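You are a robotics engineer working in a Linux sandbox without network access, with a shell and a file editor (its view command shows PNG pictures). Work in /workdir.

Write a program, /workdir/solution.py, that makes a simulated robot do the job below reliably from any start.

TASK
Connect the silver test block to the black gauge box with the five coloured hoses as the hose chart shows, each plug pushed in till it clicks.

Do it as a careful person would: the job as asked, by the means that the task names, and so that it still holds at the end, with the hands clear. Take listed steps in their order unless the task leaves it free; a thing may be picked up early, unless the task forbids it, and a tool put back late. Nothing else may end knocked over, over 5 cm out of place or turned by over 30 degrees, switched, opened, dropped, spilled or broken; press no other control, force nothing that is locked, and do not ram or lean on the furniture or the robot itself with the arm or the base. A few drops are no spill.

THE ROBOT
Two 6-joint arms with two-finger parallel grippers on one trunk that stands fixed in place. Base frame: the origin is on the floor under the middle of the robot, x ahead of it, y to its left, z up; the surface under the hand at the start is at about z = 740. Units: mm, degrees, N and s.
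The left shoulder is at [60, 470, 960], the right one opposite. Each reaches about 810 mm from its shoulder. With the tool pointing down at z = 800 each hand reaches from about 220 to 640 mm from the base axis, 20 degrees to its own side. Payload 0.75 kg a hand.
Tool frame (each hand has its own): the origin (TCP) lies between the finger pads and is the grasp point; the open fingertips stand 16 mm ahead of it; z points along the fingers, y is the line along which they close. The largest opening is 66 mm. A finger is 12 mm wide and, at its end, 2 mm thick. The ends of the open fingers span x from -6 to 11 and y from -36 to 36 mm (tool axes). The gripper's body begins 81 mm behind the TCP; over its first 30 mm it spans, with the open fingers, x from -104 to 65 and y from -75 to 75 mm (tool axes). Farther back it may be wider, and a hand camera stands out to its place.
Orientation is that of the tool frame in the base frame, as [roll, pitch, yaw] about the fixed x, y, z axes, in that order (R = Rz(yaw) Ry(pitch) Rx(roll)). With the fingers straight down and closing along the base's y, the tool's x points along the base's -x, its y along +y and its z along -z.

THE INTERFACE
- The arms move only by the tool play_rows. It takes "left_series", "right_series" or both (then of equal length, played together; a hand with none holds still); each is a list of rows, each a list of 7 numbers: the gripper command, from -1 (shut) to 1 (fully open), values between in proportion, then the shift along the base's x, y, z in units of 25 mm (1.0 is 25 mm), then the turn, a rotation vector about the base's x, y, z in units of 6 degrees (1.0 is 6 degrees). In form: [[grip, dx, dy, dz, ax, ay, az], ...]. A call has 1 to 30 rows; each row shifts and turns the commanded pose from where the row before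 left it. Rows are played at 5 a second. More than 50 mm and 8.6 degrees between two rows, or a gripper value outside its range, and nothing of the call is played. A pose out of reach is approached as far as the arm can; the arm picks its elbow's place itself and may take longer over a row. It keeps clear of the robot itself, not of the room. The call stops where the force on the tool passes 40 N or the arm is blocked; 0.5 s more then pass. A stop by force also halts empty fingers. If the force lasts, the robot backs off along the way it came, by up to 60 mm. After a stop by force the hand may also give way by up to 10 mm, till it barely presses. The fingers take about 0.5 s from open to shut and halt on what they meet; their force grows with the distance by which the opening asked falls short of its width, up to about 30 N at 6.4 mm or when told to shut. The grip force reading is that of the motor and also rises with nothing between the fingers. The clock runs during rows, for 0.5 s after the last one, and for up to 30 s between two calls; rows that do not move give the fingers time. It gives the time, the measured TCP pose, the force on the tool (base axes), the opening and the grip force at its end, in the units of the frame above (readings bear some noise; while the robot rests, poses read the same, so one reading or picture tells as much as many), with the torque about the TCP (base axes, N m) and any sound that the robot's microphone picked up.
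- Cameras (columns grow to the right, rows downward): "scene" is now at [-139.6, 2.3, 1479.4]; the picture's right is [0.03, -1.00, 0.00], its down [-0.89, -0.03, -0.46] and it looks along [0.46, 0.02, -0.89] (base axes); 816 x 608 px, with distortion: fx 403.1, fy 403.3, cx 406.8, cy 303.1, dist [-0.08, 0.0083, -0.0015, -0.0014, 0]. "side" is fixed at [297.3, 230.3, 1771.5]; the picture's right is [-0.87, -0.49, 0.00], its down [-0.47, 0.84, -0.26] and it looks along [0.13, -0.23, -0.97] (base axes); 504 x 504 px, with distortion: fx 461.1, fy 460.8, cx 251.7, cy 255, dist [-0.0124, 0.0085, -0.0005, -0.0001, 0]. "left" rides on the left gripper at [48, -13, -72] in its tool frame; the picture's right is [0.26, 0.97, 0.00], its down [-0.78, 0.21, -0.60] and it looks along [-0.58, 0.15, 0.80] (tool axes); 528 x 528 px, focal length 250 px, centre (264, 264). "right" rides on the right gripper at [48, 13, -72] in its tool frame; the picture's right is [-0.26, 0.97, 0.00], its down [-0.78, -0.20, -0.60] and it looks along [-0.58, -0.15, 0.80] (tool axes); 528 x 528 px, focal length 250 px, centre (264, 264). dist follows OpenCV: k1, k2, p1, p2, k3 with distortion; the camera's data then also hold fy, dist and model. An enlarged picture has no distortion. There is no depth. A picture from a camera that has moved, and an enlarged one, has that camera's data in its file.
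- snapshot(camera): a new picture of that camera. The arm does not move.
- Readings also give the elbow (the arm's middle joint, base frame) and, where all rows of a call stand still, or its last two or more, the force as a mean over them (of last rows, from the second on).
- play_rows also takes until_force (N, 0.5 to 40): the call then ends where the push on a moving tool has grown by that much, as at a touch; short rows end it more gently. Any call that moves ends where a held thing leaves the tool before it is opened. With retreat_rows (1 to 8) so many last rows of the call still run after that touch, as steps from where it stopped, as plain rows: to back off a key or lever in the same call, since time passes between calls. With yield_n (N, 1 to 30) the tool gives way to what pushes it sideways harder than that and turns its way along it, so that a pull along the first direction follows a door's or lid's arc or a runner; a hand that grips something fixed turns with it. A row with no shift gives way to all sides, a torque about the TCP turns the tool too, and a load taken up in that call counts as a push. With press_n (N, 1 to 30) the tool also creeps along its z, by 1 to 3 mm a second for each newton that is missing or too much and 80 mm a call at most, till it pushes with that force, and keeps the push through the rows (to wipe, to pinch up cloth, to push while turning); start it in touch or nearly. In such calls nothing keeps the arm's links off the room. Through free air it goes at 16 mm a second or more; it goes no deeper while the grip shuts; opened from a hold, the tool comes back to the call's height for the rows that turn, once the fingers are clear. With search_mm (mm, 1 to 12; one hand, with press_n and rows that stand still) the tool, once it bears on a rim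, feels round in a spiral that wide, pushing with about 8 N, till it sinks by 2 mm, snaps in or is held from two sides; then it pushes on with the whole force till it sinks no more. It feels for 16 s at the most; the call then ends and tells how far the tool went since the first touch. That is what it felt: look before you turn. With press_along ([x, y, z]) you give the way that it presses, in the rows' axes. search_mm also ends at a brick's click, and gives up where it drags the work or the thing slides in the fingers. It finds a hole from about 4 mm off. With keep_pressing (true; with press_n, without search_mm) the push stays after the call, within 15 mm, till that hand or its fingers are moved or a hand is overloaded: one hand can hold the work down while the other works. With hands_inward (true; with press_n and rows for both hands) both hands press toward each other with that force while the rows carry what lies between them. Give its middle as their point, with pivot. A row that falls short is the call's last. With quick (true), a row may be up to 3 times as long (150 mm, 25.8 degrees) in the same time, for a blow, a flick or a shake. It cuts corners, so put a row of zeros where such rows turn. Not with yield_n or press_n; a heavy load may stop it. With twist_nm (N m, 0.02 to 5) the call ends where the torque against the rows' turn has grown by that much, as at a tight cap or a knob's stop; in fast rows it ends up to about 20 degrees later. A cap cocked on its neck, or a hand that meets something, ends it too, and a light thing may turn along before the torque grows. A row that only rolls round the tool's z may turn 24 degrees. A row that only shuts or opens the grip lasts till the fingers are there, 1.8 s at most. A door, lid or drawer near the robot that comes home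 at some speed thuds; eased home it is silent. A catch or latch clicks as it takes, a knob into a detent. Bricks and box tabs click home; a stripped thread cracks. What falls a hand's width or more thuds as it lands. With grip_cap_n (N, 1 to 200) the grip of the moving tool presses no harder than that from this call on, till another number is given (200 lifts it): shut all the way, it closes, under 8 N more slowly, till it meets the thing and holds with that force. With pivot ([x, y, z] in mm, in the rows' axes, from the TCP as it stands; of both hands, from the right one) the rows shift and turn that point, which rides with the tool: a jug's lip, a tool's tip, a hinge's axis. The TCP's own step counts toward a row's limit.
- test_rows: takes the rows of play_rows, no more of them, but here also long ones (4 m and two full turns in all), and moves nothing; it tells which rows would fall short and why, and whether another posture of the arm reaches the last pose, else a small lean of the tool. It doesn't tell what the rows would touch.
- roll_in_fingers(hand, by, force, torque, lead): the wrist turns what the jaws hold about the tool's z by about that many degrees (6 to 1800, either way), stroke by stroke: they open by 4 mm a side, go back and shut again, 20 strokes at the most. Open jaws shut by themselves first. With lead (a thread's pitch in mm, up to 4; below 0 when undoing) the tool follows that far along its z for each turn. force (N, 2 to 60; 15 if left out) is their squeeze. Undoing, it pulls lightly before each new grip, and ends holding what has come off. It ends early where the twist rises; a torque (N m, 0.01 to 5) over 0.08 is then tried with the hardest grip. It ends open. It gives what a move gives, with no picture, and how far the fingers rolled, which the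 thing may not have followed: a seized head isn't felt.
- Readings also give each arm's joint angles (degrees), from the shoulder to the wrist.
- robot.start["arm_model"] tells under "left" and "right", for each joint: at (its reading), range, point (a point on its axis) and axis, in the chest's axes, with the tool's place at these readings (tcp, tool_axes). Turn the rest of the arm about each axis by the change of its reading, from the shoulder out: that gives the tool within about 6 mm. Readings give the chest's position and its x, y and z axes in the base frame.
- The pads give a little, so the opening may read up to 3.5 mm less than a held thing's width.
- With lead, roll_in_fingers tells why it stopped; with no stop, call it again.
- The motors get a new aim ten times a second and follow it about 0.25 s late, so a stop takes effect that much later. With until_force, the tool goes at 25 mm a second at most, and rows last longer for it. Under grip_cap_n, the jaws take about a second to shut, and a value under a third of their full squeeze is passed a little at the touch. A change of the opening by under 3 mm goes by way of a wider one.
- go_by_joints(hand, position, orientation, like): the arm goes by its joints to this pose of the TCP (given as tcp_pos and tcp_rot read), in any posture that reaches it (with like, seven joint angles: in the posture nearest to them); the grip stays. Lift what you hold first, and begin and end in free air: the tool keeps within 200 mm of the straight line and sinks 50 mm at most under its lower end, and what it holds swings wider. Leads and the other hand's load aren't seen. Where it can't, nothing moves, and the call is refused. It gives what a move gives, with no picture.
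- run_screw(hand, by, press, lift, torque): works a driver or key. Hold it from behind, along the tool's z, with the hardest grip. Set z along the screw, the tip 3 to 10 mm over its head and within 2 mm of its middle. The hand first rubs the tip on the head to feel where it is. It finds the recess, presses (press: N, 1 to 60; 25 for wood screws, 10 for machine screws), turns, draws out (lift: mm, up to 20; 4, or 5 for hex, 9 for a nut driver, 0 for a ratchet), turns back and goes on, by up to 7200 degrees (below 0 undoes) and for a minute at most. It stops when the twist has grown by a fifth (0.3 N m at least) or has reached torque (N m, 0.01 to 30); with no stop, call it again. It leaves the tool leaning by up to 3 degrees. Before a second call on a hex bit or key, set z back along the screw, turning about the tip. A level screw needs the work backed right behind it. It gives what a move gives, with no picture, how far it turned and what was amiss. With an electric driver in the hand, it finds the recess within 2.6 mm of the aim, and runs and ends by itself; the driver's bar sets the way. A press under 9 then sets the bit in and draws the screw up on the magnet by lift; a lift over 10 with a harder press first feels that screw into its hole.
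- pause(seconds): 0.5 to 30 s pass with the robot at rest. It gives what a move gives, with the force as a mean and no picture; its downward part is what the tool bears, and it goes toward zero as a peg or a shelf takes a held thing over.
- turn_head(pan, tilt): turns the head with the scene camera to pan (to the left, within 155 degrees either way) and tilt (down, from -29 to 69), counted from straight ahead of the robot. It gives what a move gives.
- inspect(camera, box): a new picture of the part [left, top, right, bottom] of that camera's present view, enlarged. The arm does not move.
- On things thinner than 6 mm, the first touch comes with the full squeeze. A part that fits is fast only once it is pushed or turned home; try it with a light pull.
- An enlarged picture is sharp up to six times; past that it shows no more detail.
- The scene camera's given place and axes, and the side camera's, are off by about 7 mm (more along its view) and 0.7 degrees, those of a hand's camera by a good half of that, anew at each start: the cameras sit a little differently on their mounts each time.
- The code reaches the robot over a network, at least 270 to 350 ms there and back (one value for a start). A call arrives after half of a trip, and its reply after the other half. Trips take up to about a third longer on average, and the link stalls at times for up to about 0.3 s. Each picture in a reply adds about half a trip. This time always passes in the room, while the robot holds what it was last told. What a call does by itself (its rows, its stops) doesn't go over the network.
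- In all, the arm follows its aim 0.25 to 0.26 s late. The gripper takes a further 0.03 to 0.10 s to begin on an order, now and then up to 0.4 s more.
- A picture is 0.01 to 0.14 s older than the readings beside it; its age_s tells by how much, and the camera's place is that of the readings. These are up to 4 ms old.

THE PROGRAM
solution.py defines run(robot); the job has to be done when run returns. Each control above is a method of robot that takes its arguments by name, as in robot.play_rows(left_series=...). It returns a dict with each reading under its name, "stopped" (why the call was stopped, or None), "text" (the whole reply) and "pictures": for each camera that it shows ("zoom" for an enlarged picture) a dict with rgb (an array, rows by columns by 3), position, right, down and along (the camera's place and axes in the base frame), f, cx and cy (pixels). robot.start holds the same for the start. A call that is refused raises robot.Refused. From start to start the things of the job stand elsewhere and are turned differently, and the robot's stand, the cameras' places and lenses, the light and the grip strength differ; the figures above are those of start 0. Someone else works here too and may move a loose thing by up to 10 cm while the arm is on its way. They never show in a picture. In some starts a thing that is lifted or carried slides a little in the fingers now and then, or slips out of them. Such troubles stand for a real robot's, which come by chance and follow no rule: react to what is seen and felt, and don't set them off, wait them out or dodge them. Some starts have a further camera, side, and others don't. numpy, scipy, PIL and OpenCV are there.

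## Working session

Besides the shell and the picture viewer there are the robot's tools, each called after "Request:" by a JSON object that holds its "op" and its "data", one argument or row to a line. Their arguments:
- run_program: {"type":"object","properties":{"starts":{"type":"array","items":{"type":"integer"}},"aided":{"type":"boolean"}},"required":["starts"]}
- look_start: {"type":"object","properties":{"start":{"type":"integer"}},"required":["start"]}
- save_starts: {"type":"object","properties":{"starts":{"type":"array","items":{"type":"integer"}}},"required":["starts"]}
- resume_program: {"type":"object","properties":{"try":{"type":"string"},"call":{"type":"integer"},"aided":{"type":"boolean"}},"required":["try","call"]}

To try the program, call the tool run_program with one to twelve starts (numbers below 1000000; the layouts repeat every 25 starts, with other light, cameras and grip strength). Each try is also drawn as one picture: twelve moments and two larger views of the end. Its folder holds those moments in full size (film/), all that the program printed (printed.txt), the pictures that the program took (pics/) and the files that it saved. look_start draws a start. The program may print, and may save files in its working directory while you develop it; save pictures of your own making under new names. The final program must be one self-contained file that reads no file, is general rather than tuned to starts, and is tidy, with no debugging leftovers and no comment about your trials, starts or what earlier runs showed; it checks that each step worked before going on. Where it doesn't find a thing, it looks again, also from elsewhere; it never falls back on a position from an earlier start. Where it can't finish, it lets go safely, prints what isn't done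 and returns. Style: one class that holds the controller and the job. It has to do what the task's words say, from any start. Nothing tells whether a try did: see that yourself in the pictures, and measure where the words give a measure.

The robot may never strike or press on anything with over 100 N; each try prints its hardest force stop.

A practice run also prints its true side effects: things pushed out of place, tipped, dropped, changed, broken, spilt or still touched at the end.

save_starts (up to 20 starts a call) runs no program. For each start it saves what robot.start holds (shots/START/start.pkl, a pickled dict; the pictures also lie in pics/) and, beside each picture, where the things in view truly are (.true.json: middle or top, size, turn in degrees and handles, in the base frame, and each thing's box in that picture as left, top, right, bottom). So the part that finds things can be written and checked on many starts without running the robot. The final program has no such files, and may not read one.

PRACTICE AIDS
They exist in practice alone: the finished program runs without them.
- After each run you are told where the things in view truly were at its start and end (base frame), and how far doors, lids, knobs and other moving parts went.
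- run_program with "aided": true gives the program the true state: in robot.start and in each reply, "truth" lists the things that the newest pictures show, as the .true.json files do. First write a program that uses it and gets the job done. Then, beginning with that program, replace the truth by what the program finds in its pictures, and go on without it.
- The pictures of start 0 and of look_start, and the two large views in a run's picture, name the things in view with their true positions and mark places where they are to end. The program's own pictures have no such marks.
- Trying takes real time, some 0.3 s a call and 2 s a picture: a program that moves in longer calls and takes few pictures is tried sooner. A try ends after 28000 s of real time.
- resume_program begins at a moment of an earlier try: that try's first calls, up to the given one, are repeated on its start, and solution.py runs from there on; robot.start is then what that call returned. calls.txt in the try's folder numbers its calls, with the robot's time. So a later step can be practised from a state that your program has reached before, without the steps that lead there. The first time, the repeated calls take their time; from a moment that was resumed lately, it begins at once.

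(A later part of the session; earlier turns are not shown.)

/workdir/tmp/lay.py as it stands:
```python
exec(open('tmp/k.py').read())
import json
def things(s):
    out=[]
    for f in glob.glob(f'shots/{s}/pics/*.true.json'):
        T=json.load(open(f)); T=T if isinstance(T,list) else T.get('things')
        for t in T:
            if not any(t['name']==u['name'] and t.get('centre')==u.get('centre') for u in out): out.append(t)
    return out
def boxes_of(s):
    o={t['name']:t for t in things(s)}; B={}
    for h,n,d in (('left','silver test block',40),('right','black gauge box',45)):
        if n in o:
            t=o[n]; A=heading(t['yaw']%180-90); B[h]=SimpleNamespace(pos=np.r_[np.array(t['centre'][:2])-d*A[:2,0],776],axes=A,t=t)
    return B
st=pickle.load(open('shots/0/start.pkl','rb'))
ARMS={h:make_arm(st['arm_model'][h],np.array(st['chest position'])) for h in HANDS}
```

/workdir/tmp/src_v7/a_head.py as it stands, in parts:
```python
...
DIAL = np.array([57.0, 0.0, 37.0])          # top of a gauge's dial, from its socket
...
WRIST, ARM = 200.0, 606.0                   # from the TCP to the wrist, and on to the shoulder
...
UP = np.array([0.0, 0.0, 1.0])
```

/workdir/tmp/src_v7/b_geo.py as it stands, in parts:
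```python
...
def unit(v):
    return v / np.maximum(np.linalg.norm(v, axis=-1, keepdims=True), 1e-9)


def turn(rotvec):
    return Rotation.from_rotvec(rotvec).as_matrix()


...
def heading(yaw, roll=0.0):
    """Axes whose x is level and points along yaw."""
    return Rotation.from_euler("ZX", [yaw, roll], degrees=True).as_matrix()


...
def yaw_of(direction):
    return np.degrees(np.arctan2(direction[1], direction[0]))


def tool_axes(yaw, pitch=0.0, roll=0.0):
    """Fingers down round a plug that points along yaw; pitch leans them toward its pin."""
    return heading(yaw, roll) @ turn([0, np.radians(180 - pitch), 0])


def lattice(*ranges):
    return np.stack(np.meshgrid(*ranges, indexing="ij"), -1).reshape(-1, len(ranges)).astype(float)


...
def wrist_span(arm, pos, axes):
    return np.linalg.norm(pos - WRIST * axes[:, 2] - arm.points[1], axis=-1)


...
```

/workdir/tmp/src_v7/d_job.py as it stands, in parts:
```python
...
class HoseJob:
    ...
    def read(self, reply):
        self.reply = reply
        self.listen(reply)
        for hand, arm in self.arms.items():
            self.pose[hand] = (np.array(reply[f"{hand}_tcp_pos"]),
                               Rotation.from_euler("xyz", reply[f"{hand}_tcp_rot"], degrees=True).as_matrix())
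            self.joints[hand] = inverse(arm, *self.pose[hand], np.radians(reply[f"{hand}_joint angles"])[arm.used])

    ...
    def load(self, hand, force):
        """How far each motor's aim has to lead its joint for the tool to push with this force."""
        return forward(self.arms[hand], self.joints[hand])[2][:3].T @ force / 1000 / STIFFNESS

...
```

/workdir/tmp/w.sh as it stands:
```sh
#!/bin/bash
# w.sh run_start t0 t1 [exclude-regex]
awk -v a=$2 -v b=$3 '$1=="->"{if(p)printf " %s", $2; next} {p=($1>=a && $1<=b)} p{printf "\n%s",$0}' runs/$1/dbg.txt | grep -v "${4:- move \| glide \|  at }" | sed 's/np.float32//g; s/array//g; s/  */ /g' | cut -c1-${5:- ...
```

View /workdir/tmp/a.png

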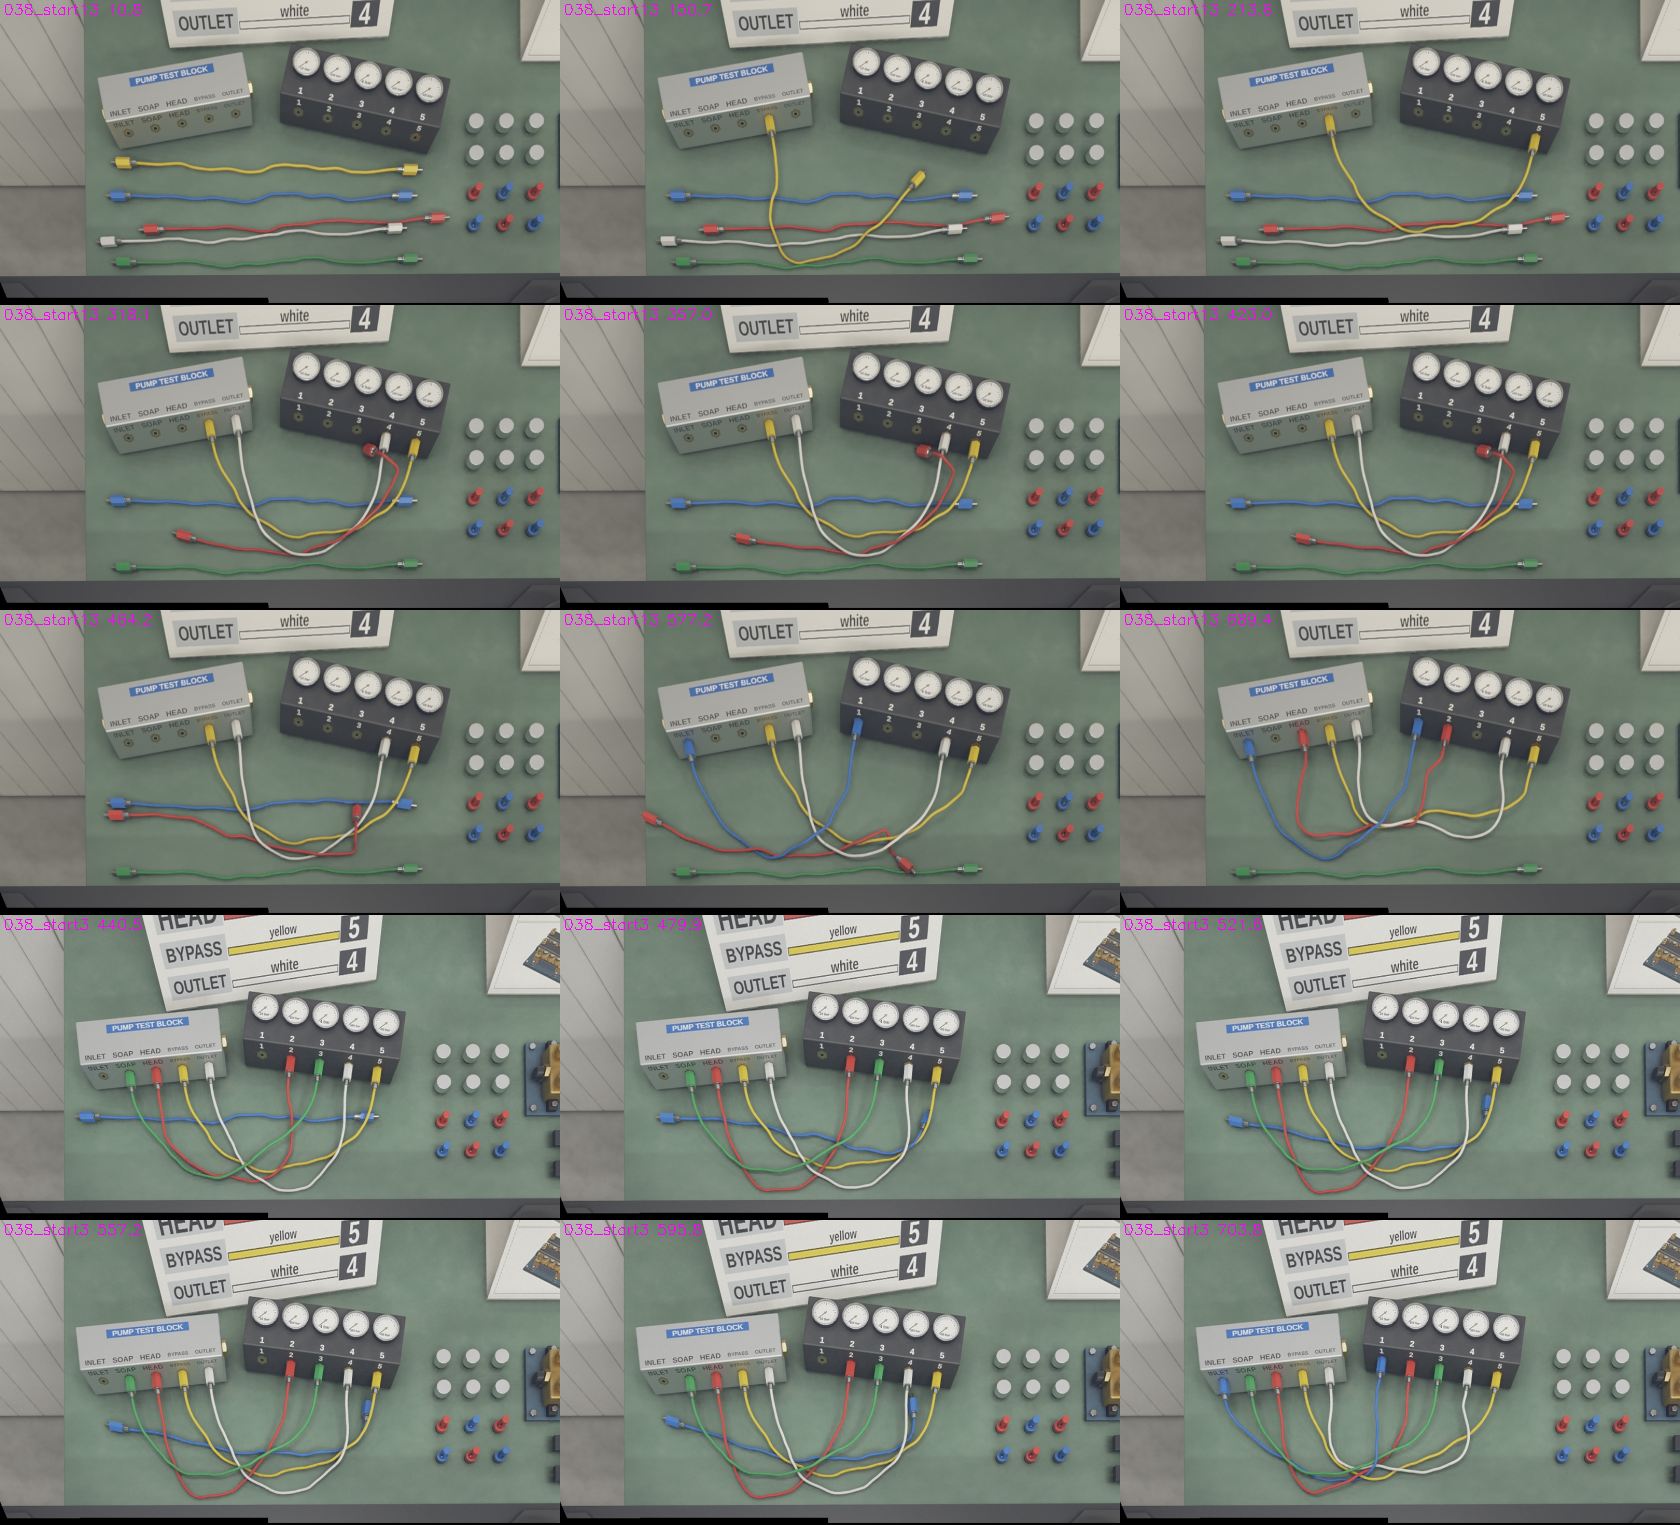

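```bash
cd /workdir && for a in "10 327 344" "19 443 461" "13 221 240" "3 529 530" "18 141 154" "18 278 292" "13 33 46"; do set -- $a; echo "== $a"; tmp/w.sh 038_start$1 $2 $3 "zzz" 170 | grep -v "hose\|box\|order\|spot\|grasp\|move" | sed 's/ \[[^]]*\] \[[^]]*\] yaw/ yaw/'; done
```

```text
== 10 327 344

327.8 lying left yaw 87.25 rel [20.36 -3.56 62.39] 22.49 q 0.64 o073
327.8 lying left yaw -93.13 rel [21.1 -3.78 60.63] -19.91 q 0.50 o074
327.8 lying right yaw -89.02 rel [ 9.61 12.25 62.56] 19.83 q 0.58 o075
327.8 lying right yaw 90.77 rel [10.37 12.36 61.47] -16.06 q 0.51 o076
327.8 CROWDED right
332.2 lying left yaw 87.18 rel [ 1.64 -1.85 32.96] 21.72 q 0.68 o077
332.2 lying right yaw -88.86 rel [ 4.78 -1.35 34.75] 22.12 q 0.63 o078
336.3 lying left yaw 86.53 rel [ 1.64 -4.31 12.31] 21.81 q 0.70 o079
336.3 lying right yaw -89.07 rel [ 5.46 -5.45 18. ] 21.38 q 0.56 o080
339.9 lying left yaw 86.69 rel [ 4.23 -2.48 10.38] 22.39 q 0.69 o081
339.9 lying right yaw -83.17 rel [ 3.08 -5.53 14.19] 20.62 q 0.77 o082
343.3 lying right yaw -83.17 rel [ 3.66 -6.38 14.14] 21.95 q 0.73 o083
343.3 MISSED ['right']
== 19 443 461

443.0 lying left yaw 88.91 rel [29.59 15.74 67.95] 26.18 q 0.68 o079
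443.0 lying left yaw -90.79 rel [29.76 15.64 67.37] -27.07 q 0.51 o080
443.0 lying right yaw -88.68 rel [22.57 6.9 66.76] 25.14 q 0.55 o081
443.0 lying right yaw 91.26 rel [23.07 6.95 64.97] -26.11 q 0.48 o082
443.0 CROWDED right
447.9 lying left yaw 89.21 rel [-1.85 -3.51 32.62] 21.93 q 0.76 o083
447.9 lying right yaw -88.52 rel [-0.49 -1.97 35.3 ] 24.31 q 0.62 o084
452.4 lying left yaw 90.09 rel [ 6.89 -4.17 10.02] 21.77 q 0.74 o085
452.4 lying right yaw -82.23 rel [-2.59 -4.72 19.08] 22.73 q 0.75 o086
456.4 lying left yaw 90.12 rel [ 7.8 -2.74 9.25] 23.12 q 0.74 o087
456.4 lying right yaw -83.01 rel [ 2.62 -5.16 15.31] 24.21 q 0.68 o088
460.5 lying left yaw 90.09 rel [ 4.52 0.25 10.68] 22.29 q 0.76 o089
460.5 lying right yaw -85.56 rel [ 1.53 -5.16 16.3 ] 24.20 q 0.70 o090
460.5 MISSED ['right']
== 13 221 240

221.8 lying left yaw 84.75 rel [16.86 -9.2 73.44] 22.87 q 0.74 o044
221.8 lying left yaw -95.18 rel [16.99 -9.22 73.14] -22.63 q 0.58 o045
221.8 lying right yaw -86.79 rel [21.93 1.71 63.79] 22.83 q 0.74 o046
221.8 lying right yaw 93.14 rel [22.11 1.75 63.13] -23.11 q 0.62 o047
221.8 CROWDED right
226.9 lying left yaw 84.64 rel [ 2.92 0.15 33.08] 22.26 q 0.65 o048
226.9 lying right yaw -86.80 rel [ 4.24 1.33 36.82] 22.49 q 0.74 o049
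231.4 lying left yaw 84.57 rel [ 1.68 0.38 11.85] 21.76 q 0.62 o050
231.4 lying right yaw -86.85 rel [ 3.82 1.78 13.5 ] 22.10 q 0.67 o051
238.2 held left [ 2.74 0.4 11.59] pitch 21.98 yaw -0.19 q 0.63 gap 16.00 o052
238.2 held right [ 4.62 -0.45 12.17] pitch 22.07 yaw -0.37 q 0.60 gap 16.00 o053
== 3 529 530

529.1 lying left yaw 77.69 rel [11.79 -3.68 69.27] 22.18 q 0.67 o091
529.1 lying left yaw -102.26 rel [11.84 -3.68 69.34] -21.19 q 0.53 o092
529.1 lying right yaw -5.73 rel [17.19 2.52 60.11] 21.45 q 0.68 o093
529.1 lying right yaw 174.29 rel [17.5 2.55 59.34] -21.65 q 0.52 o094
529.1 lying right yaw -5.73 rel [17.19 2.52 60.11] 21.45 q 0.68 o095
529.1 CROWDED right
529.1 MISSED ['right']
== 18 141 154

141.8 lying left yaw 83.81 rel [ 6.08 -2.38 32.69] 24.34 q 0.68 o031
141.8 lying right yaw -97.66 rel [-0.74 0.95 35.21] 21.67 q 0.81 o032
146.5 lying left yaw 83.77 rel [ 1.05 -0.51 11.47] 24.05 q 0.76 o033
146.5 lying right yaw -97.78 rel [ 2.84 -0.43 10.47] 21.98 q 0.84 o034
153.2 held left [ 0.62 0.69 12.69] pitch -0.01 yaw 1.35 q 0.65 gap 14.30 o035
153.2 BADHOLD left
153.2 held right [ 2.55 -0.4 10.37] pitch 22.50 yaw -0.57 q 0.82 gap 13.90 o036
== 18 278 292

278.2 lying left yaw 83.64 rel [ 2.4 -0.45 33.16] 24.02 q 0.75 o063
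278.2 lying right yaw -96.49 rel [ 2.68 2.54 33.12] 21.99 q 0.79 o064
282.6 lying left yaw 83.54 rel [ 3.43 -0.88 11.69] 23.90 q 0.77 o065
282.6 lying right yaw -96.61 rel [ 0.35 1.82 12.5 ] 21.85 q 0.78 o066
289.5 held left [ 2.85 0.61 10.64] pitch 23.61 yaw 1.14 q 0.72 gap 16.20 o067
289.5 EMPTY right 0.00
291.3 STOPPED stopped in row 1 (right hand): the held thing left the tool; the commanded pose is now the measured one
291.3 MISSED ['right']
== 13 33 46

 33.4 lying left yaw 86.53 rel [ 1.97 0.77 34.33] 22.19 q 0.61 o007
 33.4 lying right yaw -88.07 rel [ 3.82 2.67 37.63] 21.22 q 0.70 o008
 37.9 lying left yaw 86.41 rel [ 2.09 -0.02 10.96] 22.14 q 0.62 o009
 37.9 lying right yaw -88.12 rel [ 4.99 1.05 13.99] 22.14 q 0.71 o010
 45.1 held left [2.81 0.01 9.14] pitch 20.00 yaw -0.46 q 0.45 gap 14.00 o011
 45.1 BADHOLD left
 45.1 held right [ 5.19 -0.45 13.33] pitch 21.89 yaw 0.33 q 0.59 gap 14.00 o012
```

```bash
cd /workdir && tmp/w.sh 038_start4 45 84 "zzz" 150 | grep -v "hose\|box\|order\|spot\|lying"; python3 - <<'E'
import pickle,numpy as np
np.set_printoptions(precision=2,suppress=True,linewidth=200)
am,log=pickle.load(open('runs/038_start4/log.pkl','rb'))
for n,kw,r in log:
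    if n=='play_rows' and 66<r['t']<82 and 'right_series' in kw: print(r['t'],np.array(r['right_joint angles']),np.array(r['right_tcp_pos']),np.array(r['right_tcp_rot']),np.sum(kw['right_series'],0)[1:]*[25,25,25,6,6,6])
E
for s in 8 19; do tmp/w.sh 038_start$s 45 100 "zzz" 110 | grep  "swing\|STOP\|SHORT\|dial g" | cut -c1-60; done
```

```text
 46.5 move right [549.47 -83.86 949.68] err [ 2.83 3.26 -2.58] [0.51 2.46 0.71]
 49.2 move right [560.54 -57.4 878.72] err [-1.24 -0.6 -0.62] [-0.06 -0.15 0.19]
 49.2 dial [28.5 3.37 64.87] 0.60
 49.2 moved [-6. -4.7 -8.6]
 51.8 move right [559.41 -50.46 842.1 ] err [-2.71 -0.84 -0.5 ] [ 0.16 0.11 -0.29]
 51.8 dial [10.32 0.57 33.34] 0.59
 51.8 moved [-1.3 2.7 -0.7]
 55.0 move right [559.88 -43.53 809.84] err [2.52 1.33 9.86] [ 0.74 -0.57 -0.17]
 55.0 down [ 2.52 1.33 -5.14] [1.3, -0.7, 10.0]
 58.8 swing right 0.00 3.00 [-0. 0. -0.] [-11.2, -5.0, 4.0] 46.20
 60.2 swing right 1.53 4.59 [-0.37 0.39 -0.59] [28.7, 16.3, -1.5] 46.20
 61.6 swing right 3.38 6.02 [-0.52 0.76 -0.91] [28.6, 15.0, -2.3] 46.20
 63.1 swing right 5.78 7.15 [-0.45 1.09 -0.92] [27.9, 13.4, -2.8] 46.20
 64.5 swing right 8.67 8.03 [-0.25 1.38 -0.65] [28.2, 12.6, -2.9] 46.20
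 66.0 swing right 12.92 8.19 [-0.02 1.66 -0.24] [28.8, 13.1, -2.8] 46.20
 67.5 swing right 17.83 8.00 [0.23 2.67 0.33] [27.0, 11.8, -2.1] 46.20
 69.2 swing right 23.86 7.22 [0.41 3.79 1.24] [24.7, 9.0, -0.2] 46.20
 70.6 swing right 31.18 5.54 [0.44 5.99 2.78] [20.4, 9.9, 4.1] 46.20
 77.5 move left [457. 673.3 934.7] err [ 5.1 -4.2 3.5] [-1.43 -0.06 -0.09]
 77.5 swing right 31.36 5.54 [0.36 4.67 2.56] [16.4, 7.5, 2.5] 46.20
 78.9 SHORT ["right hand out of reach, approached as far as the arm canrow 2 (row 2: the arm can't take that pose from this posture; short by 5.0 mm a
 80.7 STOPPED stopped in row 2 (right hand): the held thing left the tool; the commanded pose is now the measured one
67.5 [ 40.1  44.1   0.   75.8  24.5  20.8 -54.7] [531.2 -34.3 835.1] [-161.6   38.1  -98.7] [-8.52 -0.14 -0.76 -0.32 -4.03  0.14]
69.2 [ 42.   41.7   0.   81.4  22.   13.  -54.4] [521.1 -32.7 838.5] [-154.9   38.6  -94.2] [-8.98 -0.99 -1.51 -0.38 -4.72  0.08]
70.6 [ 44.3  39.7   0.   87.    7.4   4.5 -41.5] [508.4 -29.9 841.6] [-147.7   38.8  -89.7] [-8.48 -2.47 -1.88 -0.49 -5.97 -0.09]
78.9 [ 45.6  39.7   0.   88.1 -43.9   2.6  10.8] [504.  -25.7 841.3] [-145.6   39.3  -89.5] [  2.11  -6.95 -22.08  -1.47  -3.28  -0.52]
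80.7 [  45.9   40.7    0.    88.9 -101.6    4.8   67.8] [508.4 -30.9 832.8] [-142.6   38.4  -89.1] [11.94  0.1  12.91  0.72 -4.36 -1.02]
 56.6 swing right 0.00 3.00 [0. 0. 0.] [8.3, 5.3, 7.4] 46.40
 58.0 swing right 2.29 4.19 [-0.86 -0.32 -1.41] [21.2, 10.1,
 59.5 swing right 4.72 5.31 [-1.32 -0.61 -2.41] [15.6, 8.0, 
 60.9 swing right 7.02 6.50 [-1.19 -0.31 -2.35] [29.3, 16.6,
 62.4 swing right 9.52 7.58 [-1.08 -0.37 -2.39] [29.4, 15.0,
 63.8 swing right 12.31 8.51 [-0.92 -0.37 -2.34] [29.9, 14.2
 65.4 swing right 15.30 9.33 [-0.83 -0.11 -2.4 ] [28.5, 11.6
 66.8 swing right 19.13 9.72 [-0.65 0.11 -2.3 ] [27.5, 10.9,
 68.2 swing right 24.56 9.25 [-0.29 0.26 -1.48] [24.0, 9.4, 
 69.7 swing right 29.90 8.25 [-0.15 0.5 -1.17] [19.5, 6.0, 5
 76.6 swing right 30.27 8.25 [-0.11 0.27 -1.02] [16.7, 3.9, 
 78.0 swing right 29.09 7.07 [-0.36 0.84 -2.84] [12.0, -0.3,
 79.4 swing right 26.83 6.46 [-0.48 0.7 -2.99] [0.5, -7.0, 1
 80.9 swing right 24.23 6.03 [-0.66 0.59 -3.28] [0.5, -5.3, 
 82.3 swing right 21.35 5.75 [-0.79 0.03 -3.35] [0.7, -5.6, 
 83.8 swing right 18.39 5.51 [-0.99 0.17 -3.34] [-0.1, -6.6,
 85.2 swing right 15.10 5.45 [-1.26 -0.05 -3.58] [0.3, -6.0,
 86.7 swing right 12.09 5.23 [-1.47 -0.2 -3.6 ] [1.1, -3.6, 
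 88.1 swing right 8.67 5.24 [-1.63 -0.42 -3.44] [-0.8, -5.0,
 89.5 swing right 4.57 5.60 [-1.75 -0.74 -3.17] [-1.1, -4.9,
 91.0 swing right 1.44 5.45 [-2. -0.86 -3.21] [-7.8, -8.4, 5
 60.9 swing right 0.00 3.00 [ 0. 0. -0.] [1.9, -0.1, 8.0] 47
 62.4 swing right 0.88 4.99 [ 0.23 0.12 -0.59] [-25.7, -10.6
 63.8 swing right 1.85 6.94 [ 0.41 0.14 -1.12] [-25.9, -9.5,
 65.3 swing right 2.65 8.96 [ 0.43 0.15 -1.24] [-30.8, -10.4
 66.8 swing right 3.99 10.73 [ 0.54 0.28 -1.7 ] [-32.9, -10.
 68.3 swing right 5.56 12.40 [ 0.61 0.01 -2.11] [-33.7, -9.1
 69.8 swing right 8.22 13.56 [ 0.5 0.16 -2.07] [-33.3, -6.5,
 71.3 swing right 12.19 14.10 [ 0.43 -0.16 -2.6 ] [-32.3, -5
 72.8 swing right 15.86 13.70 [ 0.36 -0.09 -3.56] [-29.5, -0
 79.7 swing right 16.18 13.70 [ 0.36 -0.28 -3.81] [-20.2, 1.
 81.2 swing right 15.76 12.09 [ 0.31 -0.09 -3.04] [6.9, 14.8
 82.7 swing right 14.21 11.02 [ 0.42 -0.42 -3.26] [7.3, 14.0
 84.2 swing right 12.06 10.22 [ 0.53 -0.26 -3.16] [5.5, 10.9
 85.6 swing right 9.08 9.82 [ 0.59 -0.42 -2.67] [5.2, 10.7, 
 87.2 swing right 5.39 9.75 [ 0.56 -0.1 -1.93] [2.5, 8.0, 1.
 88.7 swing right 1.63 9.70 [ 0.22 -0.07 -0.61] [0.8, 7.3, -
```

```bash
cd /workdir && cat > tmp/d9.py <<'E'
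exec(open('tmp/lay.py').read())
def bend(arm,pos,axes):
    fingers=axes[:,2]; reach=pos-WRIST*fingers-arm.points[1]
    forearm=turn(unit(np.cross(UP,reach))*np.arccos(min(np.linalg.norm(reach)/ARM,1)))@unit(reach)
    return np.degrees(np.arccos(forearm@fingers))
arm=ARMS['right']
for s in (4,8,19):
  box=boxes_of(s)['right']; print(s,box.pos,yaw_of(box.axes[:,0]))
  for k in (0,1):
    dial=box.pos+box.axes@(DIAL-[0,55*k,0]); lever=DIAL[0]-(90 if s==19 else 0); ang=(-16 if s==19 else 31)
    edge=dial-box.axes@[lever,0,73]; tip=turn(-box.axes[:,1]*np.radians(ang)); yaw=yaw_of(box.axes[:,0]); n=0
    for twist,pitch in sorted(lattice(range(5,46,5),range(15,41,5)),key=np.linalg.norm):
        axes=tool_axes(yaw+(90-twist),pitch)
        P=[(edge+r@(dial-edge),r@axes) for r in (np.eye(3),tip)]
        sp=[wrist_span(arm,*p) for p in P]; b=[bend(arm,*p) for p in P]
        if max(sp)<568:
            print('  ',k,twist,pitch,np.round(sp),np.round(b)); n+=1
            if n>3: break
E
python3 tmp/d9.py; grep -h "dial grip" runs/03[78]_*/dbg.txt
```

```text
 44.4 dial grip 20.00 30.00
 40.3 dial grip 20.00 35.00
 39.8 dial grip 15.00 25.00
 43.9 dial grip 20.00 30.00
 43.4 dial grip 15.00 35.00
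 44.2 dial grip 20.00 30.00
 41.7 dial grip 20.00 35.00
 40.5 dial grip 15.00 25.00Traceback (most recent call last):
  File "/workdir/tmp/d9.py", line 8, in <module>
    box=boxes_of(s)['right']; print(s,box.pos,yaw_of(box.axes[:,0]))
        ~~~~~~~~~~~^^^^^^^^^
KeyError: 'right'
```

```bash
cd /workdir && grep -h "box right" runs/038_start{4,8,19}/dbg.txt | awk '$1<12'; grep -h "offset right" runs/038_start{4,8,19}/dbg.txt; python3 - <<'E'
import re
s=open('tmp/d9.py').read()
s=s.replace("box=boxes_of(s)['right'];","l=[l for l in open(f'runs/038_start{s}/dbg.txt') if 'box right' in l][0].replace('[',' ').replace(']',' ').split(); box=SimpleNamespace(pos=np.r_[float(l[3]),float(l[4]),776],axes=heading(float(l[5])));")
open('tmp/d9.py','w').write(s)
E
python3 tmp/d9.py
```

```text
 10.6 box right [517.75 -52.  ] -2.70 1.16 1.34
 10.6 box right [463.25 -85.5 ] 6.45 1.01 1.21
 10.7 box right [470. -97.] -0.75 1.02 1.28
 21.1 offset right [-6.18 16.33  4.02]
 20.5 offset right [20.89  5.82  1.42]
 20.2 offset right [ 9.43 19.24  4.93]
4 [517.75 -52.   776.  ] -2.7
   0 20.0 35.0 [563. 468.] [43.  4.]
   0 10.0 40.0 [566. 470.] [47.  9.]
   0 15.0 40.0 [559. 465.] [42.  8.]
   0 25.0 35.0 [558. 466.] [40.  8.]
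   1 10.0 25.0 [568. 457.] [58.  9.]
   1 15.0 25.0 [562. 453.] [54.  8.]
   1 5.0 30.0 [564. 453.] [56.  8.]
   1 10.0 30.0 [557. 448.] [52.  4.]
8 [463.25 -85.5  776.  ] 6.449999999999999
   0 5.0 20.0 [565. 445.] [63. 14.]
   0 15.0 15.0 [568. 449.] [64. 18.]
   0 10.0 20.0 [560. 441.] [60. 12.]
   0 15.0 20.0 [555. 438.] [58. 10.]
   1 5.0 15.0 [549. 422.] [63. 14.]
   1 10.0 15.0 [545. 419.] [61. 13.]
   1 5.0 20.0 [541. 414.] [59. 10.]
   1 15.0 15.0 [542. 416.] [59. 12.]
19 [470. -97. 776.] -0.7500000000000001
   0 15.0 35.0 [509. 568.] [39. 64.]
   0 20.0 35.0 [502. 561.] [35. 60.]
   0 10.0 40.0 [507. 564.] [41. 64.]
   0 30.0 30.0 [506. 566.] [34. 61.]
   1 10.0 30.0 [499. 562.] [45. 71.]
   1 20.0 25.0 [498. 563.] [42. 70.]
   1 15.0 30.0 [492. 556.] [41. 67.]
   1 5.0 35.0 [498. 560.] [47. 71.]
```

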